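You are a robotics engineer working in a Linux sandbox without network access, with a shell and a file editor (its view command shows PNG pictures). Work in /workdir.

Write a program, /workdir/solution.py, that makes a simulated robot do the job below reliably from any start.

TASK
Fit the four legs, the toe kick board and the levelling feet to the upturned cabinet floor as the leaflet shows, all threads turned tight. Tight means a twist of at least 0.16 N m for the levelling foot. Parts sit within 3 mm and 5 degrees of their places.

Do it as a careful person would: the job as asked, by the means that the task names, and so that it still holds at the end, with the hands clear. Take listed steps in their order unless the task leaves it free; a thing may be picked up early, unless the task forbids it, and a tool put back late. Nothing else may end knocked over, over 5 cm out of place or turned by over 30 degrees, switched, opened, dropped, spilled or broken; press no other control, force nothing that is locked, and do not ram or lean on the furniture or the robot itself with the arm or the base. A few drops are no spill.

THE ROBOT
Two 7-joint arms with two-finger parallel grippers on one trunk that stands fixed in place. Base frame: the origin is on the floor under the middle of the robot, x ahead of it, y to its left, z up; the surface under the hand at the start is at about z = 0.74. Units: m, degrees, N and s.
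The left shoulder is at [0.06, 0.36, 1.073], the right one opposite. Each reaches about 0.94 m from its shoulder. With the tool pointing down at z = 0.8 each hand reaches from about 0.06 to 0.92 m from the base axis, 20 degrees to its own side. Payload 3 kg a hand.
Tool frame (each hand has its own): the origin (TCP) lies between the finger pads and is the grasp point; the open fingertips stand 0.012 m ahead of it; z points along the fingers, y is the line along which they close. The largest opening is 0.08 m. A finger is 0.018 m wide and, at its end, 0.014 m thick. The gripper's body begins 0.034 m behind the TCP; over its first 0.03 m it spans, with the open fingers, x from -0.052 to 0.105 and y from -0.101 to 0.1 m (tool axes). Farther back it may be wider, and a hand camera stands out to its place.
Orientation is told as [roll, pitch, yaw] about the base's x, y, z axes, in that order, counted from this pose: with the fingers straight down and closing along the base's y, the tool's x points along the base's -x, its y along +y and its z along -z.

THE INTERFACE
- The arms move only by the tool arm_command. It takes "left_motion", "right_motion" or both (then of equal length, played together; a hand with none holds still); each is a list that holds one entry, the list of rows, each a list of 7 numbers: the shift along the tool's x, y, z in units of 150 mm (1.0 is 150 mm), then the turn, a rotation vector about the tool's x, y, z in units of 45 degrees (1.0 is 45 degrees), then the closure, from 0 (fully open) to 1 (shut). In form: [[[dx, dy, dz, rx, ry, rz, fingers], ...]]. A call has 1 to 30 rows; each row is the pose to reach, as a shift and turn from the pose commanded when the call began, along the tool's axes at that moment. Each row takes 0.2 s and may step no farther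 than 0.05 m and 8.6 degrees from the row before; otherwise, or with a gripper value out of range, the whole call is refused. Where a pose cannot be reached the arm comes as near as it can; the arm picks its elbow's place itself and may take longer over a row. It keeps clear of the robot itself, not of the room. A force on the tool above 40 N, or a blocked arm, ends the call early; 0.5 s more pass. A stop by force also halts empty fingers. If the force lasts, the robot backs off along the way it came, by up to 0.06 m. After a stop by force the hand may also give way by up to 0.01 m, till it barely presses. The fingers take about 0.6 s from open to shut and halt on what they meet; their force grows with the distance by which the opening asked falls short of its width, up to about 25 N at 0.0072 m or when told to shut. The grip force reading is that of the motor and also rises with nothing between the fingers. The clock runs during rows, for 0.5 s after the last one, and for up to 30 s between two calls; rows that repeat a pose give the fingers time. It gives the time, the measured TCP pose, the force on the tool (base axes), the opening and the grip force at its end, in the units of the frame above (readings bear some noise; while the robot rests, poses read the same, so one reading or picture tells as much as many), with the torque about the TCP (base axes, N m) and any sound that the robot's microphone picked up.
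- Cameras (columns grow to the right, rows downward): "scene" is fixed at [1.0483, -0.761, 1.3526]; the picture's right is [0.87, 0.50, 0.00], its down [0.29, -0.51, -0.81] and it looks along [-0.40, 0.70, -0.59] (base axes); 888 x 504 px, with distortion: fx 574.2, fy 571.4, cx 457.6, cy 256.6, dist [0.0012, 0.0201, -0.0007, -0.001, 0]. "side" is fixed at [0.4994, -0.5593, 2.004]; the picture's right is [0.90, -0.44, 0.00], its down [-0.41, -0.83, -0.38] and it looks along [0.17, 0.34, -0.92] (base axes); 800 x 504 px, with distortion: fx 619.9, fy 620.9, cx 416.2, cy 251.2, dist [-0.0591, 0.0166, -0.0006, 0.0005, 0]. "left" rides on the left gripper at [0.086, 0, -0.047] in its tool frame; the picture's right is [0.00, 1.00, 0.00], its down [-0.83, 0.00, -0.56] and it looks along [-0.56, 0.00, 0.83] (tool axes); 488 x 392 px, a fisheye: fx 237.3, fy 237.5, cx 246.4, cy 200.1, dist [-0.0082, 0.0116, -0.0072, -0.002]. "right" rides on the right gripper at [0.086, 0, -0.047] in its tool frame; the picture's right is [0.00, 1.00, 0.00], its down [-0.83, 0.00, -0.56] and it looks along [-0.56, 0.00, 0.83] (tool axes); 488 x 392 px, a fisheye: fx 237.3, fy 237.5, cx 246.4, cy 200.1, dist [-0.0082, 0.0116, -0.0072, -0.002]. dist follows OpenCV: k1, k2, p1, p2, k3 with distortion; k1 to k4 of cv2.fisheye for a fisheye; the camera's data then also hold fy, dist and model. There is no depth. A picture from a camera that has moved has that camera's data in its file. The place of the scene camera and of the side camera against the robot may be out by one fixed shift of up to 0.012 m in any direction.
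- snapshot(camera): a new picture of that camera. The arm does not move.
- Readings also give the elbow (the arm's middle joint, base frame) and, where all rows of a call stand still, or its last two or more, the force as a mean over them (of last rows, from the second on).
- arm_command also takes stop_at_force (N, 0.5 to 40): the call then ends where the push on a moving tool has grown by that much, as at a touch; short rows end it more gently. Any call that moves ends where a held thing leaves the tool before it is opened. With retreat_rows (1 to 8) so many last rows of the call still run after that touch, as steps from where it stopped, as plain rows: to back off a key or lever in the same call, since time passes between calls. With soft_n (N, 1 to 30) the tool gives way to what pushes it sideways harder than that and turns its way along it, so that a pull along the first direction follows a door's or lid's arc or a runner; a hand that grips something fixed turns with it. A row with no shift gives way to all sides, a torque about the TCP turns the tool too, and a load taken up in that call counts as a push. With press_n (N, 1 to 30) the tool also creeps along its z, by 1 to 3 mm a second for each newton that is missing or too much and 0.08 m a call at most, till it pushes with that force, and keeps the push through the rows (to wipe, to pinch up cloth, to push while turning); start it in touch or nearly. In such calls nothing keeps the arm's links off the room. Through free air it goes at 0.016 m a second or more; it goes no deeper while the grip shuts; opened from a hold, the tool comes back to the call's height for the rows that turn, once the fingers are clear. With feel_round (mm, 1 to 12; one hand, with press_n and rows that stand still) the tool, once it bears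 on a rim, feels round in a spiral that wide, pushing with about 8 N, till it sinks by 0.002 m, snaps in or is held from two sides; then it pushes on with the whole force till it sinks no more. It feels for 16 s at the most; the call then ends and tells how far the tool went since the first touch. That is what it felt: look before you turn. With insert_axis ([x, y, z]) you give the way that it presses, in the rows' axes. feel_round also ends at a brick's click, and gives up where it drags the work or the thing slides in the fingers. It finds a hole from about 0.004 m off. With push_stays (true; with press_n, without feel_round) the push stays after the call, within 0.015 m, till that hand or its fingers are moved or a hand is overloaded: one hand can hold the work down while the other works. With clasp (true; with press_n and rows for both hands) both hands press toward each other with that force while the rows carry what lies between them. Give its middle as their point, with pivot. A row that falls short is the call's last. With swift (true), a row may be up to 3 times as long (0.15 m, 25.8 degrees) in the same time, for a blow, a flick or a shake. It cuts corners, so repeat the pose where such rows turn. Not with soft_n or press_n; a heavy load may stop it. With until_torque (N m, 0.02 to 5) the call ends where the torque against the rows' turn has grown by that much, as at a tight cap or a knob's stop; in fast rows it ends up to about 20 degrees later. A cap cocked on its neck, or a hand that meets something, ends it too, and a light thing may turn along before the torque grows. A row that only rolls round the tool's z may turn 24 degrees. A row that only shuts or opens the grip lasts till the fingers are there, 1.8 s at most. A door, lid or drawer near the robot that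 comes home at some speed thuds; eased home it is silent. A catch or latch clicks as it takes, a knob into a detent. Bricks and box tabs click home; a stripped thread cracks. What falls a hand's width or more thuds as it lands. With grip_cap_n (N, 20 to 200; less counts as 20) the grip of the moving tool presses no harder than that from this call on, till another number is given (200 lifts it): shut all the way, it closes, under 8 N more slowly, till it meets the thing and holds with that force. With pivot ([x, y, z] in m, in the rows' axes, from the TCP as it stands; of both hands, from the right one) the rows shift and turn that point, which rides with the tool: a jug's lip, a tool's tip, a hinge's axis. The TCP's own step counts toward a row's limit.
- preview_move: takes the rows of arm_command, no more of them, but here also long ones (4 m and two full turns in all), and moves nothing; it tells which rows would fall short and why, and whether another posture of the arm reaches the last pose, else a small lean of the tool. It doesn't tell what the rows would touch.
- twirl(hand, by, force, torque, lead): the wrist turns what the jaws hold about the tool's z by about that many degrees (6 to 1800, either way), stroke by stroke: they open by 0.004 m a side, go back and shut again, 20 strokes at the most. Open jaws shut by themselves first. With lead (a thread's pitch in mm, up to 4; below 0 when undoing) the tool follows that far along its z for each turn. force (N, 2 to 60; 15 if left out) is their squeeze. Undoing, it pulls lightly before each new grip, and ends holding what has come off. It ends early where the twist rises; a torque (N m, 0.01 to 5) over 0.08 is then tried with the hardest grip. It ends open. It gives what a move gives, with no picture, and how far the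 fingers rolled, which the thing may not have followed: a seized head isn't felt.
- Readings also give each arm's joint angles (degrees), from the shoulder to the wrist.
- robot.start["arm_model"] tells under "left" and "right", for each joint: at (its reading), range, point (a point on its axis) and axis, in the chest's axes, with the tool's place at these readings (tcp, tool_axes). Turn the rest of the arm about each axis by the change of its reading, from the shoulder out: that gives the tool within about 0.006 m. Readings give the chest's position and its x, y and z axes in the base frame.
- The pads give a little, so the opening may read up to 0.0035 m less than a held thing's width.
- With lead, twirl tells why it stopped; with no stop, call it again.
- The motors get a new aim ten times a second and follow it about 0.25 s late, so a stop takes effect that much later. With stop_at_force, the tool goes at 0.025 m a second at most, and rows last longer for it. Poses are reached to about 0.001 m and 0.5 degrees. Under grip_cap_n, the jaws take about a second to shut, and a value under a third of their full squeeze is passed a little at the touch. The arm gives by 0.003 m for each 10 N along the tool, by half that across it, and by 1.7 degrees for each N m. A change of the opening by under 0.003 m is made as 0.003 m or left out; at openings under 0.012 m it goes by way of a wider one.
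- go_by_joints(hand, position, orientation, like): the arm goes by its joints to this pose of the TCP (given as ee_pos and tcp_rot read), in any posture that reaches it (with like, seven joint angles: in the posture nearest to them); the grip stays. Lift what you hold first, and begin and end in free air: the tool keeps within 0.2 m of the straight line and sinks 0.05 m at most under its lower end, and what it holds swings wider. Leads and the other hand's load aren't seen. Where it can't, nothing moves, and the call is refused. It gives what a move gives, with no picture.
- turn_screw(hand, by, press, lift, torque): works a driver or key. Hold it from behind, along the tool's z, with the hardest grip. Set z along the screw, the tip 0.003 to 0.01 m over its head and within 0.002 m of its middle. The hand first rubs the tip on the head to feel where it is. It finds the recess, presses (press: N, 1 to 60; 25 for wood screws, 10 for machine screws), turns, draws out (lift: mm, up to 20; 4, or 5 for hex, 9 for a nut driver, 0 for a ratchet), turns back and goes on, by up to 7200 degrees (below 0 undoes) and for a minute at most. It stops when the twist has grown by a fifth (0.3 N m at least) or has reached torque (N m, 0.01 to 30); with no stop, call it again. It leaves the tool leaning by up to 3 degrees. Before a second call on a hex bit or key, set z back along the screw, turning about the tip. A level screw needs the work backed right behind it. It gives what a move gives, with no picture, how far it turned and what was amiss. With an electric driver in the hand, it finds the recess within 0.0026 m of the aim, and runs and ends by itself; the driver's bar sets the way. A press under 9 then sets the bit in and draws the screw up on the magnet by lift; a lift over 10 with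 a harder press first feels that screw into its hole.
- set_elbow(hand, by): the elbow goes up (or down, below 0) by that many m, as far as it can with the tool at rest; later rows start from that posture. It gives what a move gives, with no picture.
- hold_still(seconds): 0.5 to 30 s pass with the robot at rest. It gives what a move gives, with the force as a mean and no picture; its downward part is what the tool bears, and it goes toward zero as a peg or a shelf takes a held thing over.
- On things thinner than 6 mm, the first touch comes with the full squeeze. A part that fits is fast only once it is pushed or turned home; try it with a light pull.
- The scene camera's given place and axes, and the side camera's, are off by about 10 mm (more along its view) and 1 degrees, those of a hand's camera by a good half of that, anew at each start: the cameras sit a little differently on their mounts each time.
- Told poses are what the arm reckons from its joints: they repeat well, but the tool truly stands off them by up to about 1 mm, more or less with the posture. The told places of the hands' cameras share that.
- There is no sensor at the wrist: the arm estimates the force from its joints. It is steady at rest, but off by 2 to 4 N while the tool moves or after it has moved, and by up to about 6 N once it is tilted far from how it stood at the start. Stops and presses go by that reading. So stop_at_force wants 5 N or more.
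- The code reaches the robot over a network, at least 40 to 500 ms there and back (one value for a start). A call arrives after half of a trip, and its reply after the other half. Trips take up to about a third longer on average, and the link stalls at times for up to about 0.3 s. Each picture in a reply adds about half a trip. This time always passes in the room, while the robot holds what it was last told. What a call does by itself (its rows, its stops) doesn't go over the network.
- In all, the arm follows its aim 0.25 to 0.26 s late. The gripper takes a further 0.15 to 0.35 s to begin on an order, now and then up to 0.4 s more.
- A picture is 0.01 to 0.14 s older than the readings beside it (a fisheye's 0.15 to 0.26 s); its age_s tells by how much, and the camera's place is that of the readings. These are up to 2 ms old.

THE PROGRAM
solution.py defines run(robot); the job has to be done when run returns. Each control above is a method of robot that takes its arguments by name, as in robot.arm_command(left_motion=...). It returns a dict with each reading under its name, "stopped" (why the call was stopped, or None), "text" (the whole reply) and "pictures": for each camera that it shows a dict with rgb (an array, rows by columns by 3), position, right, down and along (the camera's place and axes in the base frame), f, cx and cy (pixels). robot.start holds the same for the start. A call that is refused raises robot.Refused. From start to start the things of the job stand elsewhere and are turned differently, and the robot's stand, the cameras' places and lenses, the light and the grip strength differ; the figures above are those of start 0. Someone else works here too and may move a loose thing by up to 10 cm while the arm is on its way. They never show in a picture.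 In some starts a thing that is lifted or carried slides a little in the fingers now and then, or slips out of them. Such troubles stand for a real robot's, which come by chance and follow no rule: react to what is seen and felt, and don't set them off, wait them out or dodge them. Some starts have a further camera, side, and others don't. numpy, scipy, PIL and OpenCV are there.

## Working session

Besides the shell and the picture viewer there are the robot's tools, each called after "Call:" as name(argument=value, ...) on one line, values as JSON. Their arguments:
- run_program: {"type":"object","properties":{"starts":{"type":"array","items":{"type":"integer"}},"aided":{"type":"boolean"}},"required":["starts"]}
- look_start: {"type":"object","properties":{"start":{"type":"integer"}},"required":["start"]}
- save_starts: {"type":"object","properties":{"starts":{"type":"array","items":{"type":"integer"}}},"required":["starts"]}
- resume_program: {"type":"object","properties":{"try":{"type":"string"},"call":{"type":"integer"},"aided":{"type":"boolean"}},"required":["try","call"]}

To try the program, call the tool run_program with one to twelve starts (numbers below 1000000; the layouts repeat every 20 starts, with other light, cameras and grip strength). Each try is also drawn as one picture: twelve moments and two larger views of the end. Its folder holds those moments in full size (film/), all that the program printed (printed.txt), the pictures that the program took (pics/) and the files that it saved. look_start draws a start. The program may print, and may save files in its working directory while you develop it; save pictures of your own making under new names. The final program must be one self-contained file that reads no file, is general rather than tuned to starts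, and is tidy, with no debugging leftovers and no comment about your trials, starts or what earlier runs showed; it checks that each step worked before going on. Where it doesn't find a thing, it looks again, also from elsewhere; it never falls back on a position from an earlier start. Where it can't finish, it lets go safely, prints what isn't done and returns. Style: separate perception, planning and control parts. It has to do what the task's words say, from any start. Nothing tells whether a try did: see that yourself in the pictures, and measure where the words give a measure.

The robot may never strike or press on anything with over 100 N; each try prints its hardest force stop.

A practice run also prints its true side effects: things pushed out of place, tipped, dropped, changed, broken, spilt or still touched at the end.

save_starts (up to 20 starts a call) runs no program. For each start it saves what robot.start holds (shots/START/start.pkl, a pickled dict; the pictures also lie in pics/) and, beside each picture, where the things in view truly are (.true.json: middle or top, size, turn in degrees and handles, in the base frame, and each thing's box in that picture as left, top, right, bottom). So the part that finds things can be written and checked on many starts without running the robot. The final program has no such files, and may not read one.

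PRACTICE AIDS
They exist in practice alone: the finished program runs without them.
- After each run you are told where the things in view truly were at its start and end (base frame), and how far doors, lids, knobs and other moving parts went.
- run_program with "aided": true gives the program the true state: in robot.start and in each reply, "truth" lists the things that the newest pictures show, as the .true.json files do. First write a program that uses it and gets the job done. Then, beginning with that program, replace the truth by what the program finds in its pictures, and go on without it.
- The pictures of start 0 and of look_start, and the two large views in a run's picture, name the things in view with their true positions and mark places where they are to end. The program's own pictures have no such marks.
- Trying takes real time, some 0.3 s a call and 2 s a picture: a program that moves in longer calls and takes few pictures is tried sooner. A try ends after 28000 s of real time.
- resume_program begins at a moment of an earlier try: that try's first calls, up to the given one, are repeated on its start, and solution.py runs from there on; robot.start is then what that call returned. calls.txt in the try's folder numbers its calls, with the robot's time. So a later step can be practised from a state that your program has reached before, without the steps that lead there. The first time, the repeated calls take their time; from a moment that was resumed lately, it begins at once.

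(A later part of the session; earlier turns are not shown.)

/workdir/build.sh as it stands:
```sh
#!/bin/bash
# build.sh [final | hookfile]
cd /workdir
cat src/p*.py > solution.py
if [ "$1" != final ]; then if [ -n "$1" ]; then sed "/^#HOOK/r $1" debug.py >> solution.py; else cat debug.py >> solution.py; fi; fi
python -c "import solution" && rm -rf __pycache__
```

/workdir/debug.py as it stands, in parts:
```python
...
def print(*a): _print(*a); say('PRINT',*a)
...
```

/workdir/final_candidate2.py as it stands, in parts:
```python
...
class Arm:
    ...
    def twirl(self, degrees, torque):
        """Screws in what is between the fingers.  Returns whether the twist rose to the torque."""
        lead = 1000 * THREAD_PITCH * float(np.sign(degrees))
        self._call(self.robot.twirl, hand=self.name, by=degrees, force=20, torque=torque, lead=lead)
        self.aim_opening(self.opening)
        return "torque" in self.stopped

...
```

```bash
cd /workdir && ls runs | tail -30; cat debug.py; cat brief.sh; sed -n 255,275p runs/038_start134/calls.txt | cut -c1-250
```

```text
034_start17
034_start4
035_start16
035_start17
035_start4
036_start0
036_start1
036_start17
036_start2
036_start3
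036_start4
037_start10
037_start12
037_start14
037_start5
037_start6
037_start7
038_start131
038_start132
038_start133
038_start134
038_start135
038_start136
038_start137
038_start138
038_start139
038_start140
039_start134
040_start137
041_start134


# ======== development harness (not part of the final file)
import pickle as _pk, time as _time, traceback as _tb
np.set_printoptions(precision=1,suppress=True,linewidth=200)
_LOG=[]; _T=[0,None]; _JOB=[None]; _run=run
_OUT=open('out.txt','w'); _print=print
def say(*a): _print(f'{_T[0]:6.1f}',*a,file=_OUT,flush=True)
def print(*a): _print(*a); say('PRINT',*a)
_CEN={'floor':(0,0,.002),'leg':(0,0,.028),'foot':(0,0,-.0053),'board':(0,-.028,0)}
def err(th):
    if th.pose is None: return 'none'
    c=transform(th.pose,_CEN.get(th.kind,(0,0,0))); T=[t for t in _T[1] or [] if th.kind in t['name']]
    if not T: return f'{c*1e3} y{yaw_of(th.pose):.1f} t{tilt_of(th.pose):.1f}'
    t=min(T,key=lambda t:np.linalg.norm(c-t['centre']))
    return f"{c*1e3} err{(c-t['centre'])*1e3} y{yaw_of(th.pose):.1f}/{t['yaw']:.0f} t{tilt_of(th.pose):.1f}/{t['tilt']}"
class _R:
    def __init__(s,r): s.r=r; s.start=r.start; s.Refused=r.Refused; s.n=0
    def __getattr__(s,n):
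        def f(**k):
            r=getattr(s.r,n)(**k); s.n+=1
            if 't' in r: _T[0]=r['t']
            if n=='snapshot': _T[1]=r.get('truth'); s.pic=r['pictures'][k['camera']]
            ex=[x[:150] for x in r['text'].split('\n') if not x.startswith(('t:','left_','right_','chest','left joints','right joints','every row'))] if n!='snapshot' else []
            opt={a:b for a,b in k.items() if 'motion' not in a and a not in('camera','insert_axis')}
            h='left' if 'left_motion' in k or k.get('hand')=='left' else 'right'
            if ex or opt: say('   ',s.n,n,opt,r.get(h+'_ee_pos'),'F',r.get(h+'_ft_force'),'w',r.get(h+'_gripper_width'),[e.replace('the force on the tool changed by as much as was asked','FORCE')[:120 if 'FORCE' in e or 'as much' not in e else 38] for e in ex])
            return r
        return f
def _wrap(cls,name,after=None,before=None):
    f=getattr(cls,name)
    def g(*a,**k):
        if before: before(*a,**k)
        r=f(*a,**k)
        if after: after(r,*a,**k)
        return r
    setattr(cls,name,g)
_fit=fit; _Q=[]
def fit(*a,**k):
    r=_fit(*a,**k); _Q.append(r); return r
def _q():
    s=f'q{max(_Q,default=-1):.2f}/{len(_Q)}'; _Q.clear(); return s
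def _look(v,arm):
    sc=_JOB[0].scene
    _LOG.append(dict(tag=str(len(_LOG)),h=arm.name,pic=arm.robot.pic,truth=_T[1],p=arm.pose[:3,3],R=arm.pose[:3,:3],w=arm.opening,t=_T[0],n=arm.robot.n,cam=arm.camera.pose,mount=arm.camera.mount,
        poses=[t.pose for t in sc.things],lost=[t.lost for t in sc.things],load=sc.things.index(arm.load) if arm.load else None))
_wrap(Arm,'look',_look)
_wrap(Job,'__init__',lambda r,j,*a:_JOB.__setitem__(0,j))
_wrap(Scene,'refit',lambda r,s,v,th,*a:say(f'  v{len(_LOG)-1} refit',th.kind,r,_q(),err(th)))
_wrap(Scene,'refit_held',lambda r,s,v,p:say(f'  v{len(_LOG)-1} held',p.kind,r,_q(),err(p),'in tool',transform(invert(v.gripper.pose),p.pose[:3,3])*1e3))
_wrap(Scene,'refit_spigot',lambda r,s,v,p,*a:say('  spigot',_q(),err(p)))
_wrap(Scene,'search',lambda r,s,v,p,g=(),camera=None:say(f'  v{len(_LOG)-1} search',p.kind,r,_q(),err(p),camera.pose[:3,3]*1e3 if camera else ''))
def _mv(j,m):
    a=m.part.pose@m.grasp.approach; b=m.place.pose(m.yaw)@m.grasp.hold
    say(f'MOVE call {m.arm.robot.n}',m.part.kind,m.arm.name,f'cost {m.cost:.2f}',a[:3,3]*1e3,f'tilt {angle_between(a[:3,2],-Z):.0f} roll {m.arm.reach.roll(a):.0f} ->',b[:3,3]*1e3,f'tilt {angle_between(b[:3,2],-Z):.0f} roll {m.arm.reach.roll(b):.0f}',m.place.base.kind if m.place.base else 'table')
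_wrap(Job,'grasp',before=_mv); _wrap(Job,'tighten',before=lambda j,f:say('TIGHTEN')); _wrap(Job,'inspect',before=lambda j,f:say('INSPECT')); _wrap(Job,'find',before=lambda j,f:say('FIND',f.kind))
_wrap(Job,'drag',before=lambda j,d:say(f'MOVE call {d.arm.robot.n} DRAG',d.part.kind,d.arm.name,d.start[:3,3]*1e3,d.end[:3,3]*1e3)); _wrap(Job,'lay_down',before=lambda j,m:say('MOVE LAY',m.end[:3,3]*1e3,f'tilt {tilt_of(m.place.pose()):.0f}'))
_wrap(Scene,'misfit',lambda r,s,p:say('     misfit',round(r,2),(p.pose[:3,3]-s.true_seat(p)[:3,3])*1e3))
#HOOK
def run(robot):
    t=_time.process_time()
    try: _run(_R(robot))
    except Exception: say(_tb.format_exc()); raise
    finally:
        say('END cpu',round(_time.process_time()-t)); _pk.dump(_LOG,open('log.pkl','wb'))
#!/bin/bash
# brief.sh run  : key lines of a run's log
grep -E "MOVE|INJECT|PRINT|search|False|END|Error|misfit|PASS|WIPE" runs/$1/out.txt | tail -n +${2:-5} | sed 's/  */ /g; s/\[ /[/g; s/Trying again: //' | grep -v "injected drop" | cut -c1-${3:-150}
255 503.9 s arm_command
256 504.1 s snapshot
257 506.1 s arm_command
258 508.0 s arm_command
259 508.2 s snapshot
260 511.6 s arm_command
261 514.6 s arm_command
262 517.8 s arm_command
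263 518.0 s snapshot
264 519.7 s arm_command
265 521.4 s arm_command
266 576.7 s twirl
267 616.2 s twirl
268 618.5 s twirl
269 620.4 s arm_command
270 620.6 s snapshot
271 626.7 s arm_command
272 626.9 s snapshot
273 631.0 s arm_command
274 631.2 s snapshot
275 633.9 s arm_command
```

```bash
cd /workdir && cp solution.py probe_steps.py && cat > solution.py <<'EOF'
import numpy as np
def run(robot):
    H='right'
    r=robot.twirl(hand=H,by=720,force=20,torque=.3,lead=4.0)
    print(r['t'],r['right_ee_pos'],r['right_tcp_rot'],'F',r['right_ft_force'],'M',r['right_moment'],'w',r['right_gripper_width'],r.get('stopped'),r.get('fingers rolled'))
    print([l for l in r['text'].split('\n') if not l.startswith(('left_','right_','chest','truth'))][:8])
EOF
nproc; grep -n twirl runs/038_start136/calls.txt runs/038_start137/calls.txt runs/029_start125/calls.txt runs/038_start131/calls.txt
```

```text
2
runs/038_start136/calls.txt:283:283 601.2 s twirl
runs/038_start136/calls.txt:284:284 641.6 s twirl
runs/038_start136/calls.txt:291:291 705.8 s twirl
runs/038_start136/calls.txt:292:292 746.1 s twirl
runs/038_start136/calls.txt:299:299 810.7 s twirl
runs/038_start136/calls.txt:300:300 858.4 s twirl
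runs/038_start136/calls.txt:301:301 860.5 s twirl
runs/038_start137/calls.txt:266:266 654.1 s twirl
runs/038_start137/calls.txt:267:267 704.0 s twirl
runs/038_start137/calls.txt:268:268 706.5 s twirl
runs/029_start125/calls.txt:269:269 578.6 s twirl
runs/029_start125/calls.txt:270:270 580.9 s twirl
runs/029_start125/calls.txt:271:271 583.2 s twirl
runs/038_start131/calls.txt:264:264 538.9 s twirl
runs/038_start131/calls.txt:265:265 579.3 s twirl
runs/038_start131/calls.txt:272:272 642.8 s twirl
runs/038_start131/calls.txt:273:273 683.4 s twirl
runs/038_start131/calls.txt:280:280 747.3 s twirl
runs/038_start131/calls.txt:281:281 787.3 s twirl
runs/038_start131/calls.txt:288:288 850.4 s twirl
runs/038_start131/calls.txt:289:289 890.4 s twirl
```

Call:
resume_program(try="038_start134", call=266)

```text
start 134: the program ran to its end; ended at 616 s after 1 calls; force stops 0; side effects: cl leg1 on the floor; cl foot1 on the floor; picture: runs/042_start134/film.png
truly, at the start (base frame, m): cabinet floor middle [0.742, -0.221, 0.76], turned -72.0 degrees; cabinet leg middle [0.655, 0.135, 0.798], turned -90.0 degrees; cabinet leg middle [0.725, 0.135, 0.798], turned -90.0 degrees; cabinet leg middle [0.795, 0.135, 0.798], turned -90.0 degrees; cabinet leg middle [0.865, 0.135, 0.798], turned -90.0 degrees; toe kick board middle [0.76, -0.473, 0.794], turned 180.0 degrees; levelling foot middle [0.655, 0.065, 0.765], turned -90.0 degrees; levelling foot middle [0.725, 0.065, 0.765], turned -90.0 degrees; levelling foot middle [0.795, 0.065, 0.765], turned -90.0 degrees; levelling foot middle [0.865, 0.065, 0.765], turned -90.0 degrees
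truly, at the end (base frame, m): cabinet floor middle [0.695, -0.214, 0.76], turned -90.0 degrees; cabinet leg middle [0.541, -0.009, 0.02], turned -93.0 degrees; cabinet leg middle [0.771, -0.319, 0.808], turned -90.0 degrees; cabinet leg middle [0.62, -0.109, 0.808], turned -90.0 degrees; cabinet leg middle [0.77, -0.108, 0.808], turned -90.0 degrees; toe kick board middle [0.783, -0.213, 0.804], turned -90.0 degrees; levelling foot middle [0.501, -0.013, 0.024], turned -90.0 degrees; levelling foot middle [0.771, -0.319, 0.86], turned -120.0 degrees; levelling foot middle [0.62, -0.109, 0.86], turned -117.0 degrees; levelling foot middle [0.77, -0.108, 0.86], turned -119.0 degrees
616.2 [0.6216, -0.3196, 0.8653] [1.0, 0.1, 43.8] F [1.1, 0.3, 0.5] M [0.13, 0.01, 0.08] w 0.0 the grip shut on nothing 320.0
['t: 616.2', 'heard: thud, thud, thud', 'fingers rolled: 320.0', 'strokes: 3', 'stopped: the grip shut on nothing']
```

```bash
cd /workdir && cat > plib.py <<'EOF'
import numpy as np
H='right'
def truth(robot,sel=lambda c:True):
    T=robot.snapshot(camera=H).get('truth',[])
    p=robot.last['right_ee_pos']
    return [(t['name'][-4:],t['centre'],t['yaw'],t['tilt']) for t in T if t['name'][-3:] in('leg','oot') and np.hypot(t['centre'][0]-p[0],t['centre'][1]-p[1])<.06]
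def show(robot,r,tag='',T=True):
    robot.last=r
    print(tag,r['t'],r['right_ee_pos'],r['right_tcp_rot'],'F',r['right_ft_force'],'Mz',r['right_moment'][2],'w',r['right_gripper_width'],r['right_grasp_force'],r.get('stopped') or '',r.get('fingers rolled'),r.get('heard') or '',truth(robot) if T else '')
EOF
cat plib.py > solution.py; cat >> solution.py <<'EOF'
def run(robot):
    r=robot.twirl(hand=H,by=720,force=20,torque=.08,lead=4.0); show(robot,r)
EOF
```

```text
(no output)
```

Call:
resume_program(try="038_start134", call=266, aided=true)

```text
start 134: the program ran to its end; ended at 622 s after 2 calls; force stops 0; side effects: none; picture: runs/043_start134/film.png
truly, at the start (base frame, m): cabinet floor middle [0.742, -0.221, 0.76], turned -72.0 degrees; cabinet leg middle [0.655, 0.135, 0.798], turned -90.0 degrees; cabinet leg middle [0.725, 0.135, 0.798], turned -90.0 degrees; cabinet leg middle [0.795, 0.135, 0.798], turned -90.0 degrees; cabinet leg middle [0.865, 0.135, 0.798], turned -90.0 degrees; toe kick board middle [0.76, -0.473, 0.794], turned 180.0 degrees; levelling foot middle [0.655, 0.065, 0.765], turned -90.0 degrees; levelling foot middle [0.725, 0.065, 0.765], turned -90.0 degrees; levelling foot middle [0.795, 0.065, 0.765], turned -90.0 degrees; levelling foot middle [0.865, 0.065, 0.765], turned -90.0 degrees
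truly, at the end (base frame, m): cabinet floor middle [0.695, -0.214, 0.76], turned -90.0 degrees; cabinet leg middle [0.621, -0.319, 0.808], turned -88.0 degrees; cabinet leg middle [0.771, -0.319, 0.808], turned -90.0 degrees; cabinet leg middle [0.62, -0.109, 0.808], turned -90.0 degrees; cabinet leg middle [0.77, -0.109, 0.808], turned -89.0 degrees; toe kick board middle [0.783, -0.213, 0.804], turned -90.0 degrees; levelling foot middle [0.621, -0.319, 0.848], turned -118.0 degrees; levelling foot middle [0.771, -0.319, 0.86], turned -120.0 degrees; levelling foot middle [0.62, -0.109, 0.86], turned -116.0 degrees; levelling foot middle [0.77, -0.109, 0.86], turned -119.0 degrees
 621.4 [0.6218, -0.3199, 0.8685] [1.1, 0.4, 18.7] F [0.0, -0.3, 1.2] Mz 0.07 w 0.0728 0.1 the twist at the wrist rose to the torque asked for 325.0  [(' leg', [0.621, -0.319, 0.808], -88.0, 0), ('foot', [0.621, -0.319, 0.848], -118.0, 0)]
```

```bash
cd /workdir && cat runs/043_start134/printed.txt
```

```text
 621.4 [0.6218, -0.3199, 0.8685] [1.1, 0.4, 18.7] F [0.0, -0.3, 1.2] Mz 0.07 w 0.0728 0.1 the twist at the wrist rose to the torque asked for 325.0  [(' leg', [0.621, -0.319, 0.808], -88.0, 0), ('foot', [0.621, -0.319, 0.848], -118.0, 0)]
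```

```bash
cd /workdir && cat >> plib.py <<'EOF'
from scipy.spatial.transform import Rotation
TD=np.diag([-1.,1,-1])
def pose(r): return np.array(r['right_ee_pos']),Rotation.from_euler('xyz',r['right_tcp_rot'],degrees=True).as_matrix()@TD
def goto(robot,p,yaw,c,**k):
    p0,R0=pose(robot.last); R1=Rotation.from_euler('z',yaw,degrees=True).as_matrix()@TD
    rv=Rotation.from_matrix(R0.T@R1).as_rotvec(degrees=True); d=R0.T@(np.array(p)-p0)
    n=int(max(np.linalg.norm(rv)/7.5,np.linalg.norm(d)/.01))+1
    rows=[[*(d*s/.15),*(rv*s/45),c] for s in list(np.arange(1,n+1)/n)+[1,1]]
    robot.last=robot.arm_command(right_motion=[np.array(rows).tolist()],**k); return robot.last
def cmd(robot,rows,**k):
    robot.last=robot.arm_command(right_motion=[np.array(rows,float).tolist()],**k); return robot.last
EOF
cat plib.py > solution.py; cat >> solution.py <<'EOF'
def run(robot):
    rng=np.random.default_rng(1); c=1-.073/.08
    r=robot.twirl(hand=H,by=720,force=20,torque=.08,lead=4.0); show(robot,r)
    P=np.array([.6208,-.319,.8665])
    for k in range(50):
        y=rng.uniform(-20,20)
        goto(robot,P+[*rng.normal(0,.0007,2),0],y,c)
        cmd(robot,[[0,0,0,0,0,0,1]])
        a=rng.uniform(40,90)
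        cmd(robot,[[0,0,0,0,0,-a*s/45,1] for s in np.arange(1,13)/12])
        cmd(robot,[[0,0,0,0,0,0,c]])
        t=robot.last['t']
        r=robot.twirl(hand=H,by=200,force=20,torque=.3,lead=4.0); show(robot,r,f'{k} a{a:.0f} dt{r["t"]-t:.0f}')
        if 'nothing' in (r.get('stopped') or ''): break
EOF
```

```text
(no output)
```

Call:
resume_program(try="038_start134", call=266, aided=true)

```text
start 134: the program ran to its end; ended at 1901 s after 302 calls; force stops 0; side effects: none; picture: runs/044_start134/film.png
truly, at the start (base frame, m): cabinet floor middle [0.742, -0.221, 0.76], turned -72.0 degrees; cabinet leg middle [0.655, 0.135, 0.798], turned -90.0 degrees; cabinet leg middle [0.725, 0.135, 0.798], turned -90.0 degrees; cabinet leg middle [0.795, 0.135, 0.798], turned -90.0 degrees; cabinet leg middle [0.865, 0.135, 0.798], turned -90.0 degrees; toe kick board middle [0.76, -0.473, 0.794], turned 180.0 degrees; levelling foot middle [0.655, 0.065, 0.765], turned -90.0 degrees; levelling foot middle [0.725, 0.065, 0.765], turned -90.0 degrees; levelling foot middle [0.795, 0.065, 0.765], turned -90.0 degrees; levelling foot middle [0.865, 0.065, 0.765], turned -90.0 degrees
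truly, at the end (base frame, m): cabinet floor middle [0.695, -0.214, 0.76], turned -90.0 degrees; cabinet leg middle [0.621, -0.32, 0.808], turned -90.0 degrees; cabinet leg middle [0.771, -0.319, 0.808], turned -90.0 degrees; cabinet leg middle [0.62, -0.109, 0.808], turned -90.0 degrees; cabinet leg middle [0.77, -0.109, 0.808], turned -90.0 degrees; toe kick board middle [0.783, -0.214, 0.804], turned -90.0 degrees; levelling foot middle [0.621, -0.32, 0.848], turned -120.0 degrees; levelling foot middle [0.771, -0.319, 0.86], turned -120.0 degrees; levelling foot middle [0.62, -0.109, 0.86], turned -116.0 degrees; levelling foot middle [0.77, -0.109, 0.86], turned -119.0 degrees
 -120.0, 0)]
40 a60 dt16 1669.8 [0.621, -0.3193, 0.866] [0.1, 0.0, 45.4] F [1.1, 1.5, 0.1] Mz -0.08 w 0.0735 0.1 the twist at the wrist rose to the torque asked for 42.0  [(' leg', [0.621, -0.319, 0.808], -91.0, 0), ('foot', [0.621, -0.319, 0.848], -121.0, 0)]
41 a78 dt16 1694.8 [0.6207, -0.3184, 0.8657] [0.0, -0.2, 4.3] F [-0.5, 1.2, 0.4] Mz 0.07 w 0.0735 0.1 the twist at the wrist rose to the torque asked for 70.0  [(' leg', [0.621, -0.319, 0.808], -90.0, 0), ('foot', [0.621, -0.319, 0.848], -120.0, 0)]
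42 a59 dt16 1719.2 [0.6208, -0.3186, 0.8666] [-0.1, -0.1, 41.7] F [0.3, -0.6, 0.2] Mz 0.02 w 0.0735 0.1 the twist at the wrist rose to the torque asked for 42.0  [(' leg', [0.62, -0.319, 0.808], -91.0, 0), ('foot', [0.62, -0.319, 0.848], -121.0, 0)]
43 a89 dt17 1745.4 [0.6216, -0.3189, 0.8661] [-0.1, 0.0, 50.0] F [0.0, 1.0, 0.5] Mz 0.13 w 0.0731 0.0 the twist at the wrist rose to the torque asked for 93.0  [(' leg', [0.621, -0.319, 0.808], -89.0, 0), ('foot', [0.621, -0.319, 0.848], -119.0, 0)]
44 a50 dt16 1770.9 [0.6208, -0.3189, 0.8659] [0.0, -0.1, 47.7] F [-0.1, 1.3, 0.6] Mz 0.06 w 0.0735 0.1 the twist at the wrist rose to the torque asked for 42.0  [(' leg', [0.62, -0.32, 0.808], -90.0, 0), ('foot', [0.62, -0.32, 0.848], -120.0, 0)]
45 a90 dt17 1797.4 [0.6207, -0.3192, 0.8672] [0.0, 0.2, 62.1] F [-0.4, -0.1, -0.6] Mz -0.03 w 0.0731 0.0 the twist at the wrist rose to the torque asked for 93.0  [(' leg', [0.62, -0.32, 0.808], -90.0, 0), ('foot', [0.62, -0.32, 0.848], -120.0, 0)]
46 a80 dt17 1824.1 [0.6213, -0.319, 0.8676] [0.0, 0.0, -22.5] F [0.6, 1.0, 0.3] Mz -0.05 w 0.0731 0.1 the twist at the wrist rose to the torque asked for 71.0  [(' leg', [0.621, -0.319, 0.808], -90.0, 0), ('foot', [0.621, -0.319, 0.848], -120.0, 0)]
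47 a41 dt16 1848.5 [0.62, -0.3198, 0.8667] [-0.2, 0.1, 53.2] F [0.6, 1.4, 0.1] Mz 0.08 w 0.0731 0.1 the twist at the wrist rose to the torque asked for 32.0  [(' leg', [0.62, -0.32, 0.808], -89.0, 0), ('foot', [0.62, -0.32, 0.848], -119.0, 0)]
48 a46 dt16 1874.0 [0.6212, -0.3208, 0.8665] [-0.2, 0.3, 45.5] F [0.3, 1.0, -0.3] Mz -0.02 w 0.0735 0.1 the twist at the wrist rose to the torque asked for 32.0  [(' leg', [0.621, -0.32, 0.808], -90.0, 0), ('foot', [0.621, -0.32, 0.848], -120.0, 0)]
49 a80 dt17 1900.0 [0.6204, -0.3189, 0.8657] [0.0, 0.1, -24.6] F [0.0, 1.5, -0.1] Mz 0.16 w 0.0735 0.1 the twist at the wrist rose to the torque asked for 71.0  [(' leg', [0.621, -0.32, 0.808], -90.0, 0), ('foot', [0.621, -0.32, 0.848], -120.0, 0)]
```

```bash
cd /workdir; sed 's/the twist at the wrist rose to the torque asked for/TQ/' runs/044_start134/printed.txt | cut -c1-230
```

```text
 621.4 [0.6218, -0.3199, 0.8685] [1.1, 0.4, 18.7] F [0.0, -0.3, 1.2] Mz 0.07 w 0.0728 0.1 TQ 325.0  [(' leg', [0.621, -0.319, 0.808], -88.0, 0), ('foot', [0.621, -0.319, 0.848], -118.0, 0)]
0 a87 dt18 647.5 [0.6209, -0.319, 0.8654] [-0.2, -0.1, 46.0] F [1.6, 0.5, 0.4] Mz -0.08 w 0.0724 0.1 TQ 93.0  [(' leg', [0.621, -0.319, 0.808], -89.0, 0), ('foot', [0.621, -0.319, 0.848], -119.0, 0)]
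1 a60 dt16 673.5 [0.6211, -0.3181, 0.8656] [-0.1, 0.3, 50.5] F [1.3, 0.0, 0.3] Mz -0.09 w 0.0731 0.1 TQ 42.0  [(' leg', [0.621, -0.319, 0.808], -90.0, 0), ('foot', [0.621, -0.319, 0.848], -120.0, 0)]
2 a67 dt17 699.7 [0.6206, -0.3187, 0.8666] [-0.1, -0.3, -17.4] F [-0.3, 0.8, 1.0] Mz 0.01 w 0.0731 0.1 TQ 70.0  [(' leg', [0.621, -0.319, 0.808], -89.0, 0), ('foot', [0.621, -0.319, 0.848], -119.0, 0)]
3 a63 dt16 724.2 [0.6206, -0.3189, 0.8663] [-0.1, 0.0, -23.5] F [0.3, 1.2, 2.1] Mz -0.02 w 0.0731 0.0 TQ 71.0  [(' leg', [0.621, -0.319, 0.808], -90.0, 0), ('foot', [0.621, -0.319, 0.848], -120.0, 0)]
4 a53 dt16 748.5 [0.6209, -0.3197, 0.8663] [-0.2, 0.3, 41.9] F [0.4, 0.7, 0.1] Mz 0.0 w 0.0735 0.0 TQ 41.0  [(' leg', [0.621, -0.319, 0.808], -91.0, 0), ('foot', [0.621, -0.319, 0.848], -121.0, 0)]
5 a89 dt17 774.8 [0.6205, -0.3176, 0.8659] [0.1, -0.4, 60.9] F [0.6, 0.3, -0.3] Mz -0.07 w 0.0735 0.0 TQ 93.0  [(' leg', [0.621, -0.319, 0.808], -90.0, 0), ('foot', [0.621, -0.319, 0.848], -120.0, 0)]
6 a54 dt16 800.0 [0.6207, -0.3189, 0.865] [0.1, -0.1, 56.2] F [-0.2, 1.0, 1.2] Mz -0.12 w 0.0735 0.0 TQ 42.0  [(' leg', [0.62, -0.319, 0.808], -90.0, 0), ('foot', [0.62, -0.319, 0.848], -120.0, 0)]
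7 a71 dt16 826.4 [0.6201, -0.3183, 0.8656] [0.0, 0.0, -31.0] F [1.5, 0.9, 0.8] Mz -0.06 w 0.0735 0.2 TQ 70.0  [(' leg', [0.621, -0.319, 0.808], -89.0, 0), ('foot', [0.621, -0.319, 0.848], -119.0, 0)]
8 a42 dt16 851.0 [0.6223, -0.3176, 0.867] [-0.3, 0.1, 58.1] F [0.1, 1.0, -0.7] Mz -0.01 w 0.0735 0.0 TQ 32.0  [(' leg', [0.621, -0.319, 0.808], -89.0, 0), ('foot', [0.621, -0.319, 0.848], -119.0, 0)]
9 a72 dt17 877.5 [0.6209, -0.3193, 0.8655] [-0.1, 0.0, -16.7] F [1.0, 0.2, 0.2] Mz 0.0 w 0.0735 0.0 TQ 70.0  [(' leg', [0.621, -0.319, 0.808], -89.0, 0), ('foot', [0.621, -0.319, 0.848], -119.0, 0)]
10 a82 dt17 903.6 [0.6203, -0.318, 0.8657] [0.2, 0.2, 60.4] F [1.6, 0.1, 0.4] Mz 0.17 w 0.0735 0.0 TQ 93.0  [(' leg', [0.62, -0.319, 0.808], -90.0, 0), ('foot', [0.62, -0.319, 0.848], -120.0, 0)]
11 a47 dt16 929.5 [0.6209, -0.3188, 0.8661] [-0.1, 0.1, 49.0] F [0.1, -0.1, -0.2] Mz -0.2 w 0.0731 0.1 TQ 32.0  [(' leg', [0.621, -0.319, 0.808], -90.0, 0), ('foot', [0.621, -0.319, 0.848], -120.0, 0)]
12 a50 dt16 954.1 [0.6209, -0.3184, 0.8652] [-0.1, 0.2, 60.0] F [0.4, 0.5, 0.9] Mz 0.17 w 0.0735 0.1 TQ 42.0  [(' leg', [0.621, -0.319, 0.808], -90.0, 0), ('foot', [0.621, -0.319, 0.848], -120.0, 0)]
13 a83 dt17 981.0 [0.6207, -0.3179, 0.8659] [-0.2, 0.2, 59.4] F [1.5, 0.9, -0.4] Mz -0.07 w 0.0735 0.1 TQ 92.0  [(' leg', [0.62, -0.319, 0.808], -90.0, 0), ('foot', [0.62, -0.319, 0.848], -120.0, 0)]
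14 a54 dt16 1006.0 [0.6208, -0.3187, 0.8662] [-0.2, 0.3, 52.5] F [1.4, 0.5, -0.7] Mz -0.04 w 0.0731 0.0 TQ 42.0  [(' leg', [0.621, -0.319, 0.808], -90.0, 0), ('foot', [0.621, -0.319, 0.848], -120.0, 0)]
15 a82 dt17 1032.6 [0.6216, -0.3191, 0.8657] [0.0, 0.0, -33.2] F [-0.5, 0.8, 0.5] Mz 0.03 w 0.0735 0.2 TQ 71.0  [(' leg', [0.621, -0.319, 0.808], -90.0, 0), ('foot', [0.621, -0.319, 0.848], -120.0, 0)]
16 a80 dt17 1057.9 [0.62, -0.3185, 0.8656] [0.0, -0.1, -22.0] F [0.7, 1.5, 0.2] Mz 0.05 w 0.0731 0.1 TQ 71.0  [(' leg', [0.621, -0.319, 0.808], -90.0, 0), ('foot', [0.621, -0.319, 0.848], -120.0, 0)]
17 a85 dt17 1084.4 [0.621, -0.3184, 0.865] [-0.2, 0.0, 64.0] F [0.6, 1.3, -0.2] Mz 0.05 w 0.0735 0.1 TQ 93.0  [(' leg', [0.621, -0.319, 0.808], -90.0, 0), ('foot', [0.621, -0.319, 0.848], -120.0, 0)]
18 a74 dt17 1110.8 [0.6203, -0.3185, 0.8659] [0.1, -0.2, -17.8] F [1.0, 1.3, -0.2] Mz 0.0 w 0.0731 0.0 TQ 70.0  [(' leg', [0.621, -0.319, 0.808], -90.0, 0), ('foot', [0.621, -0.319, 0.848], -120.0, 0)]
19 a73 dt17 1136.1 [0.6203, -0.3188, 0.8659] [0.1, 0.2, 0.7] F [0.3, 0.7, 0.1] Mz 0.13 w 0.0731 0.0 TQ 71.0  [(' leg', [0.621, -0.319, 0.808], -89.0, 0), ('foot', [0.621, -0.319, 0.848], -118.0, 0)]
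20 a82 dt17 1161.3 [0.6211, -0.3189, 0.8661] [-0.1, 0.3, 36.5] F [0.7, 1.5, 0.1] Mz 0.15 w 0.0735 0.1 TQ 93.0  [(' leg', [0.621, -0.319, 0.808], -89.0, 0), ('foot', [0.621, -0.319, 0.848], -119.0, 0)]
21 a59 dt16 1187.2 [0.6209, -0.3187, 0.8666] [-0.1, 0.1, 39.1] F [1.1, 0.9, 0.6] Mz 0.14 w 0.0724 0.0 TQ 42.0  [(' leg', [0.621, -0.319, 0.808], -89.0, 0), ('foot', [0.621, -0.319, 0.848], -119.0, 0)]
22 a60 dt16 1212.9 [0.6208, -0.3184, 0.8659] [-0.2, 0.2, 49.2] F [0.4, 1.4, -0.7] Mz 0.25 w 0.0731 0.0 TQ 42.0  [(' leg', [0.621, -0.319, 0.808], -91.0, 0), ('foot', [0.621, -0.319, 0.848], -121.0, 0)]
23 a45 dt16 1238.4 [0.6208, -0.3185, 0.8665] [-0.1, 0.1, 37.9] F [1.0, 0.7, 0.1] Mz 0.2 w 0.0735 0.1 TQ 32.0  [(' leg', [0.62, -0.319, 0.808], -90.0, 0), ('foot', [0.62, -0.319, 0.848], -120.0, 0)]
24 a73 dt16 1264.0 [0.6217, -0.32, 0.8661] [-0.3, 0.2, -7.8] F [0.4, 1.3, 0.6] Mz 0.03 w 0.0735 0.1 TQ 70.0  [(' leg', [0.621, -0.319, 0.808], -90.0, 0), ('foot', [0.621, -0.319, 0.848], -120.0, 0)]
25 a81 dt17 1289.1 [0.6215, -0.3189, 0.8676] [-0.3, 0.0, -15.7] F [0.2, 0.3, 0.6] Mz 0.09 w 0.0724 0.0 TQ 71.0  [(' leg', [0.62, -0.319, 0.808], -90.0, 0), ('foot', [0.62, -0.319, 0.848], -120.0, 0)]
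26 a90 dt17 1314.6 [0.6209, -0.32, 0.8661] [-0.1, -0.2, 42.5] F [1.7, 1.4, 0.7] Mz 0.19 w 0.0735 0.0 TQ 93.0  [(' leg', [0.62, -0.32, 0.808], -90.0, 0), ('foot', [0.62, -0.32, 0.848], -120.0, 0)]
27 a53 dt16 1340.1 [0.621, -0.3184, 0.8663] [-0.3, 0.2, 46.2] F [0.6, 1.4, -0.3] Mz 0.0 w 0.0735 0.1 TQ 42.0  [(' leg', [0.62, -0.32, 0.808], -89.0, 0), ('foot', [0.62, -0.32, 0.848], -119.0, 0)]
28 a59 dt17 1366.2 [0.621, -0.3193, 0.8663] [-0.3, 0.2, 48.3] F [-0.1, 0.9, -0.7] Mz -0.09 w 0.0735 0.0 TQ 42.0  [(' leg', [0.621, -0.32, 0.808], -89.0, 0), ('foot', [0.621, -0.32, 0.848], -119.0, 0)]
29 a69 dt16 1392.0 [0.6212, -0.319, 0.8659] [-0.3, -0.1, -16.6] F [0.3, 1.0, 0.5] Mz 0.02 w 0.0735 0.1 TQ 70.0  [(' leg', [0.621, -0.319, 0.808], -89.0, 0), ('foot', [0.621, -0.319, 0.848], -119.0, 0)]
30 a62 dt16 1416.8 [0.6203, -0.3189, 0.866] [0.3, 0.0, 52.8] F [0.6, -0.1, 0.3] Mz 0.1 w 0.0731 0.1 TQ 42.0  [(' leg', [0.621, -0.32, 0.808], -91.0, 0), ('foot', [0.621, -0.32, 0.848], -121.0, 0)]
31 a54 dt17 1442.8 [0.6207, -0.3189, 0.8664] [0.0, 0.2, 53.3] F [0.5, 1.5, -0.2] Mz -0.05 w 0.0731 0.0 TQ 42.0  [(' leg', [0.62, -0.319, 0.808], -89.0, 0), ('foot', [0.62, -0.319, 0.848], -119.0, 0)]
32 a89 dt17 1470.0 [0.6205, -0.3191, 0.8643] [0.0, 0.0, 39.9] F [0.3, 1.3, 0.5] Mz 0.03 w 0.0735 0.0 TQ 93.0  [(' leg', [0.621, -0.319, 0.808], -90.0, 0), ('foot', [0.621, -0.319, 0.848], -120.0, 0)]
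33 a70 dt16 1495.3 [0.6214, -0.3188, 0.8656] [-0.1, 0.0, -4.8] F [0.7, 1.3, -0.1] Mz -0.13 w 0.0735 0.1 TQ 70.0  [(' leg', [0.621, -0.319, 0.808], -89.0, 0), ('foot', [0.621, -0.319, 0.848], -119.0, 0)]
34 a44 dt16 1519.8 [0.6204, -0.3193, 0.8662] [0.0, 0.1, 53.0] F [1.8, 1.1, -1.0] Mz -0.04 w 0.0731 0.1 TQ 31.0  [(' leg', [0.62, -0.32, 0.808], -89.0, 0), ('foot', [0.62, -0.32, 0.848], -119.0, 0)]
35 a65 dt16 1545.6 [0.6217, -0.319, 0.8652] [-0.2, 0.0, -17.4] F [-0.8, 1.4, 0.3] Mz 0.12 w 0.0735 0.1 TQ 70.0  [(' leg', [0.621, -0.319, 0.808], -89.0, 0), ('foot', [0.621, -0.319, 0.848], -119.0, 0)]
36 a66 dt17 1571.0 [0.6201, -0.3196, 0.8658] [-0.1, 0.1, -3.5] F [-0.6, 0.7, 0.7] Mz -0.05 w 0.0731 0.1 TQ 71.0  [(' leg', [0.621, -0.319, 0.808], -90.0, 0), ('foot', [0.621, -0.319, 0.848], -120.0, 0)]
37 a55 dt16 1595.2 [0.62, -0.3191, 0.8664] [0.2, -0.1, 43.6] F [0.7, 0.4, -0.1] Mz 0.07 w 0.0735 0.1 TQ 42.0  [(' leg', [0.62, -0.32, 0.808], -89.0, 0), ('foot', [0.62, -0.32, 0.848], -119.0, 0)]
38 a52 dt16 1619.8 [0.621, -0.3186, 0.866] [0.0, 0.1, 50.7] F [0.0, 0.1, -0.5] Mz -0.1 w 0.0731 0.0 TQ 42.0  [(' leg', [0.621, -0.319, 0.808], -90.0, 0), ('foot', [0.621, -0.319, 0.848], -120.0, 0)]
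39 a71 dt16 1645.3 [0.6209, -0.319, 0.8654] [0.0, 0.0, 0.1] F [0.6, 0.5, 0.6] Mz 0.13 w 0.0735 0.1 TQ 70.0  [(' leg', [0.62, -0.319, 0.808], -90.0, 0), ('foot', [0.62, -0.319, 0.848], -120.0, 0)]
40 a60 dt16 1669.8 [0.621, -0.3193, 0.866] [0.1, 0.0, 45.4] F [1.1, 1.5, 0.1] Mz -0.08 w 0.0735 0.1 TQ 42.0  [(' leg', [0.621, -0.319, 0.808], -91.0, 0), ('foot', [0.621, -0.319, 0.848], -121.0, 0)]
41 a78 dt16 1694.8 [0.6207, -0.3184, 0.8657] [0.0, -0.2, 4.3] F [-0.5, 1.2, 0.4] Mz 0.07 w 0.0735 0.1 TQ 70.0  [(' leg', [0.621, -0.319, 0.808], -90.0, 0), ('foot', [0.621, -0.319, 0.848], -120.0, 0)]
42 a59 dt16 1719.2 [0.6208, -0.3186, 0.8666] [-0.1, -0.1, 41.7] F [0.3, -0.6, 0.2] Mz 0.02 w 0.0735 0.1 TQ 42.0  [(' leg', [0.62, -0.319, 0.808], -91.0, 0), ('foot', [0.62, -0.319, 0.848], -121.0, 0)]
43 a89 dt17 1745.4 [0.6216, -0.3189, 0.8661] [-0.1, 0.0, 50.0] F [0.0, 1.0, 0.5] Mz 0.13 w 0.0731 0.0 TQ 93.0  [(' leg', [0.621, -0.319, 0.808], -89.0, 0), ('foot', [0.621, -0.319, 0.848], -119.0, 0)]
44 a50 dt16 1770.9 [0.6208, -0.3189, 0.8659] [0.0, -0.1, 47.7] F [-0.1, 1.3, 0.6] Mz 0.06 w 0.0735 0.1 TQ 42.0  [(' leg', [0.62, -0.32, 0.808], -90.0, 0), ('foot', [0.62, -0.32, 0.848], -120.0, 0)]
45 a90 dt17 1797.4 [0.6207, -0.3192, 0.8672] [0.0, 0.2, 62.1] F [-0.4, -0.1, -0.6] Mz -0.03 w 0.0731 0.0 TQ 93.0  [(' leg', [0.62, -0.32, 0.808], -90.0, 0), ('foot', [0.62, -0.32, 0.848], -120.0, 0)]
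46 a80 dt17 1824.1 [0.6213, -0.319, 0.8676] [0.0, 0.0, -22.5] F [0.6, 1.0, 0.3] Mz -0.05 w 0.0731 0.1 TQ 71.0  [(' leg', [0.621, -0.319, 0.808], -90.0, 0), ('foot', [0.621, -0.319, 0.848], -120.0, 0)]
47 a41 dt16 1848.5 [0.62, -0.3198, 0.8667] [-0.2, 0.1, 53.2] F [0.6, 1.4, 0.1] Mz 0.08 w 0.0731 0.1 TQ 32.0  [(' leg', [0.62, -0.32, 0.808], -89.0, 0), ('foot', [0.62, -0.32, 0.848], -119.0, 0)]
48 a46 dt16 1874.0 [0.6212, -0.3208, 0.8665] [-0.2, 0.3, 45.5] F [0.3, 1.0, -0.3] Mz -0.02 w 0.0735 0.1 TQ 32.0  [(' leg', [0.621, -0.32, 0.808], -90.0, 0), ('foot', [0.621, -0.32, 0.848], -120.0, 0)]
49 a80 dt17 1900.0 [0.6204, -0.3189, 0.8657] [0.0, 0.1, -24.6] F [0.0, 1.5, -0.1] Mz 0.16 w 0.0735 0.1 TQ 71.0  [(' leg', [0.621, -0.32, 0.808], -90.0, 0), ('foot', [0.621, -0.32, 0.848], -120.0, 0)]
```

```bash
cd /workdir && ls runs/042_start134/ runs/042_start134/film runs/039_start134/film runs/040_start137/film; cat runs/040_start137/printed.txt | cut -c1-400
```

```text
runs/039_start134/film:
00_0s.png
01_29s.png
02_48s.png
03_101s.png
04_137s.png
05_170s.png
06_205s.png
07_259s.png
08_329s.png
09_408s.png
10_479s.png
11_616s.png

runs/040_start137/film:
00_0s.png
01_31s.png
02_79s.png
03_108s.png
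04_148s.png
05_190s.png
06_237s.png
07_295s.png
08_371s.png
09_439s.png
10_542s.png
11_704s.png

runs/042_start134/:
calls.txt
film
film.png
printed.txt
solution.py

runs/042_start134/film:
00_521s.png
01_521s.png
02_577s.png
03_577s.png
04_577s.png
05_577s.png
06_616s.png
07_616s.png
08_616s.png
09_616s.png
10_616s.png
11_616s.png
left 704.0 [0.4995, 0.4489, 1.0538] [0.2, 0.2, -0.1] [-0.2, 2.2, -0.6] [-0.29, 0.07, -0.01] 0.0712 0.0
right 704.0 [0.622, -0.3108, 0.8642] [-0.8, 0.0, 63.3] [-0.8, -0.6, 1.9] [-0.03, -0.05, 0.05] 0.0004 0.1
['t: 704.0', 'fingers rolled: 348.0', 'strokes: 4', 'stopped: the grip shut on nothing']
```

View /workdir/runs/042_start134/film.png

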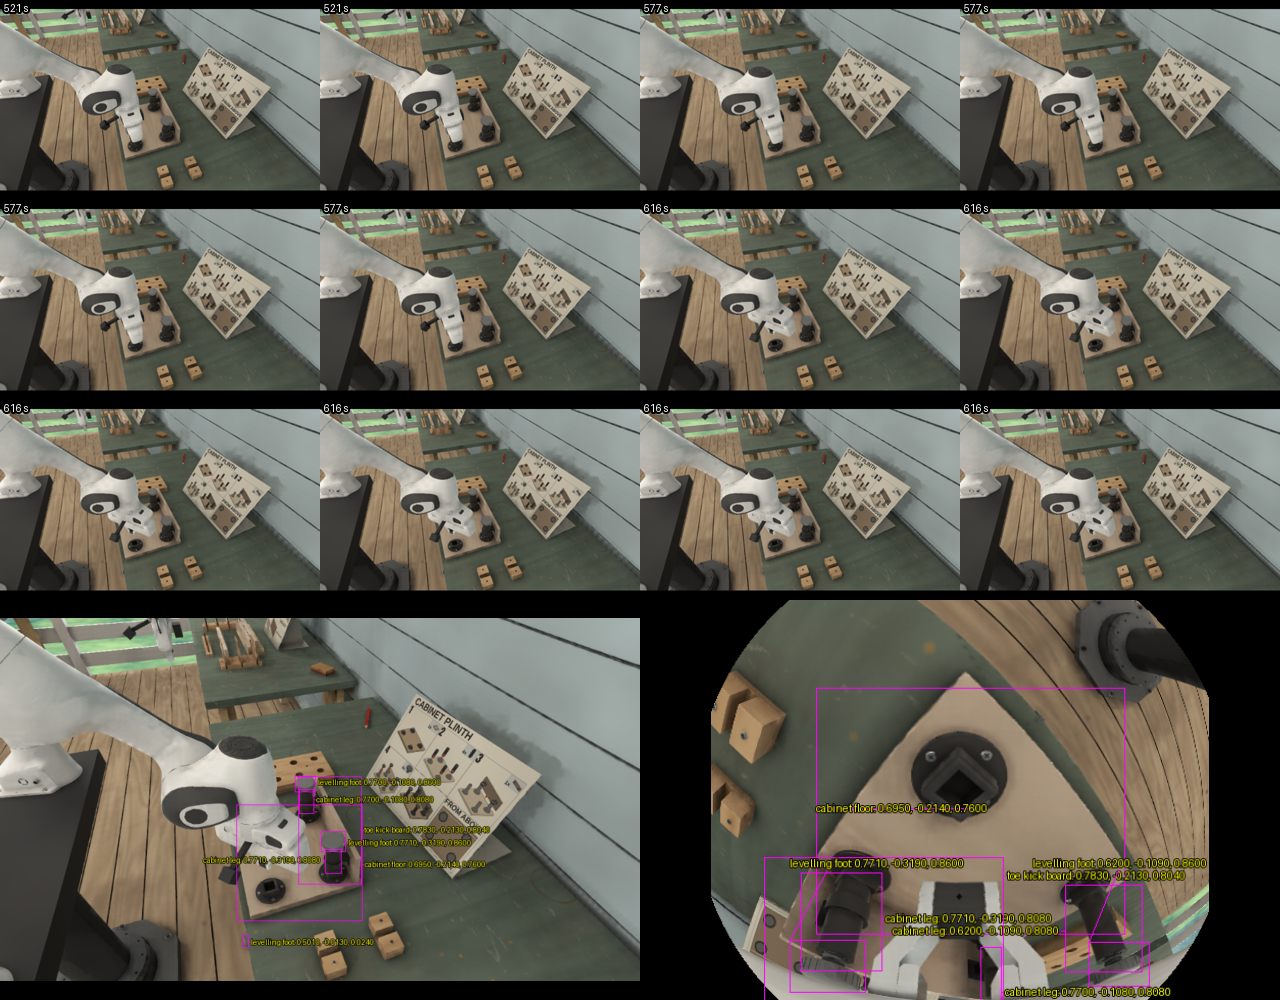

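```bash
cd /workdir && cat plib.py > solution.py; cat >> solution.py <<'EOF'
def run(robot):
    r=robot.twirl(hand=H,by=720,force=20,lead=4.0); show(robot,r); print(r['text'].split('\n')[-3:] if 'truth' not in r['text'] else '')
EOF
cat runs/03[0-3]*/printed.txt | cut -c1-260 | head -40; ls -d runs/03[0-3]*
```

```text
541.3 [0.6195, -0.3064, 0.8773] [0.0, -0.1, 5.4] [-1.3, 0.2, -0.8] [0.11, -0.23, -0.12] 0.0751 None
[]
[(' leg', [0.62, -0.306, 0.808], 0), ('foot', [0.62, -0.306, 0.86], 0)]
596.6 [0.6196, -0.3057, 0.8709] [0.4, -0.1, 5.6] [1.1, 0.8, -1.2] [0.1, 0.05, -0.12] 0.0735 None
['fingers rolled: 720.0', 'strokes: 6']
[(' leg', [0.62, -0.306, 0.808], 0), ('foot', [0.62, -0.306, 0.852], 0)]
578.6 [0.6195, -0.3061, 0.8719] [-0.1, -0.1, 85.9] [0.5, 0.0, -1.9] [0.12, -0.02, 0.01] 0.0 the grip shut on nothing
['heard: thud, thud, thud', 'fingers rolled: 280.0', 'strokes: 3', 'stopped: the grip shut on nothing']
191.3 stopped in row 7 (right hand): the force on the tool passed its limit at 40 N (the readings are from after the stop); the commanded pose is now the measured one [0.7281, -0.1936, 0.7836] [19.8, 28.4, -57.6] [-2.4, -1.8, 0.9] 0.0456
['t: 191.3', "right joints allow a turn about the tool's z of: [90.0, -300.0]", 'stops so far: 1, the hardest at 40 N', 'stopped in row 7 (right hand): the force on the tool passed its limit at 40 N (the readings are from after the stop); the commanded pose is
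192.3 None [0.7281, -0.194, 0.7835] [19.7, 28.5, -57.7] [-2.9, 0.4, 1.9] 0.0454
['t: 192.3', "right joints allow a turn about the tool's z of: [90.0, -300.0]", 'stops so far: 1, the hardest at 40 N']
runs/030_start125
runs/031_start125
runs/032_start124
runs/033_start124
```

Call:
resume_program(try="038_start134", call=266, aided=true)

```text
start 134: the program ran to its end; ended at 617 s after 2 calls; force stops 0; side effects: cl leg1 on the floor; cl foot1 on the floor; picture: runs/045_start134/film.png
truly, at the start (base frame, m): cabinet floor middle [0.742, -0.221, 0.76], turned -72.0 degrees; cabinet leg middle [0.655, 0.135, 0.798], turned -90.0 degrees; cabinet leg middle [0.725, 0.135, 0.798], turned -90.0 degrees; cabinet leg middle [0.795, 0.135, 0.798], turned -90.0 degrees; cabinet leg middle [0.865, 0.135, 0.798], turned -90.0 degrees; toe kick board middle [0.76, -0.473, 0.794], turned 180.0 degrees; levelling foot middle [0.655, 0.065, 0.765], turned -90.0 degrees; levelling foot middle [0.725, 0.065, 0.765], turned -90.0 degrees; levelling foot middle [0.795, 0.065, 0.765], turned -90.0 degrees; levelling foot middle [0.865, 0.065, 0.765], turned -90.0 degrees
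truly, at the end (base frame, m): cabinet floor middle [0.695, -0.214, 0.76], turned -90.0 degrees; cabinet leg middle [0.541, -0.009, 0.02], turned -93.0 degrees; cabinet leg middle [0.771, -0.319, 0.808], turned -90.0 degrees; cabinet leg middle [0.62, -0.109, 0.808], turned -90.0 degrees; cabinet leg middle [0.77, -0.108, 0.808], turned -90.0 degrees; toe kick board middle [0.783, -0.213, 0.804], turned -90.0 degrees; levelling foot middle [0.501, -0.013, 0.024], turned -90.0 degrees; levelling foot middle [0.771, -0.319, 0.86], turned -120.0 degrees; levelling foot middle [0.62, -0.109, 0.86], turned -117.0 degrees; levelling foot middle [0.77, -0.108, 0.86], turned -119.0 degrees
 616.2 [0.6216, -0.3196, 0.8653] [1.0, 0.1, 43.8] F [1.1, 0.3, 0.5] Mz 0.08 w 0.0 0.1 the grip shut on nothing 320.0 thud, thud, thud []
['fingers rolled: 320.0', 'strokes: 3', 'stopped: the grip shut on nothing']
```

```bash
cd /workdir && for r in runs/029_* runs/038_*; do echo "$r: $(grep -c 'left the fingers' $r/printed.txt) | $(head -3 $r/printed.txt | cut -c1-70 | tr '\n' '|')"; done; for r in runs/02[5689]_* runs/038_*; do python - $r <<'EOF'
import sys
L=[l.split() for l in open(sys.argv[1]+'/calls.txt')]
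o=[]
for a,b in zip(L,L[1:]):
    if b[-1]=='twirl': o.append(round(float(b[1])-float(a[1])))
print(sys.argv[1][5:],o)
EOF
done
```

```text
runs/029_start121: 2 | Trying again: the board left the fingers|Trying again: the foot left the fingers|
runs/029_start122: 0 | 
runs/029_start123: 1 | Trying again: the foot left the fingers|
runs/029_start124: 1 | Trying again: the leg left the fingers|
runs/029_start125: 0 | Trying again: the foot is not where it was|Not done, since a foot is not to be found: 4 x foot|
runs/029_start126: 0 | 
runs/029_start127: 0 | 
runs/029_start128: 0 | 
runs/029_start129: 0 | 
runs/029_start130: 0 | 
runs/038_start131: 0 | 
runs/038_start132: 0 | 
runs/038_start133: 0 | 
runs/038_start134: 0 | Trying again: the leg is not where it was|Not done, since a leg is not to be found: 1 x leg, 4 x foot|
runs/038_start135: 0 | Trying again: the floor is not where it was|Trying again: the foot would not go in|Trying another way: there is no way to put the part down as it is held|
runs/038_start136: 0 | Trying again: the leg is not where it was|Trying again: the right arm was stopped: stopped in row 9 (right hand)|Trying another way: the foot does not lie in the fingers as it should|
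runs/038_start137: 0 | Trying again: the leg is not where it was|Trying again: the leg is not where it was|Trying again: the leg is not where it was|
runs/038_start138: 0 | 
runs/038_start139: 0 | 
runs/038_start140: 0 | Trying again: the board would not go in|
025_start101 [57, 42, 56, 42, 57, 41, 56, 41]
025_start102 [54, 41, 54, 40, 54, 39, 54, 40]
025_start103 []
025_start104 [57, 41, 55, 40, 55, 40, 56, 40]
026_start105 [54, 40, 55, 40, 55, 40, 56, 39]
026_start106 [53, 38, 52, 37, 51, 37, 50, 37]
026_start107 [56, 40, 56, 40, 55, 41, 55, 40]
026_start108 [51, 36, 52, 37, 51, 37, 52, 38]
026_start109 [54, 40, 54, 39, 54, 39, 54, 39]
026_start110 [55, 39, 55, 39, 54, 40, 54, 39]
028_start111 [54, 40, 55, 39, 54, 40, 54, 40]
028_start112 [54, 39, 54, 39, 54, 39, 54, 39]
028_start113 [56, 41, 55, 40, 56, 40, 55, 40]
028_start114 [54, 40, 55, 40, 55, 40, 54, 39]
028_start115 [56, 41, 57, 41, 55, 40, 55, 40]
028_start116 [56, 41, 56, 41, 56, 41, 56, 40]
028_start117 [56, 40, 54, 40, 54, 39, 55, 39]
028_start118 [55, 39, 55, 40, 53, 38, 55, 39]
028_start119 [56, 41, 56, 40, 58, 41, 57, 41]
028_start120 [58, 42, 57, 41, 56, 42, 57, 41]
029_start121 [55, 39, 54, 40, 54, 40, 54, 40]
029_start122 [54, 40, 54, 40, 54, 40, 54, 39]
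029_start123 [54, 40, 54, 39, 54, 39, 54, 38]
029_start124 [54, 40, 55, 40, 54, 40, 54, 40]
029_start125 [37, 2, 2]
029_start126 [54, 41, 55, 40, 54, 40, 54, 40]
029_start127 [56, 42, 56, 40, 55, 41, 55, 40]
029_start128 [55, 39, 55, 39, 55, 39, 55, 40]
029_start129 [55, 40, 57, 40, 55, 40, 56, 41]
029_start130 [57, 42, 57, 41, 58, 41, 56, 42]
038_start131 [55, 40, 55, 41, 55, 40, 55, 40]
038_start132 [57, 41, 55, 40, 55, 42, 55, 40]
038_start133 [57, 43, 57, 42, 59, 42, 57, 42]
038_start134 [55, 40, 2]
038_start135 []
038_start136 [56, 40, 56, 40, 56, 48, 2]
038_start137 [57, 50, 2]
038_start138 [58, 42, 57, 41, 58, 41, 57, 41]
038_start139 [57, 41, 58, 40, 58, 41, 56, 41]
038_start140 [56, 40, 56, 40, 54, 40, 54, 40]
```

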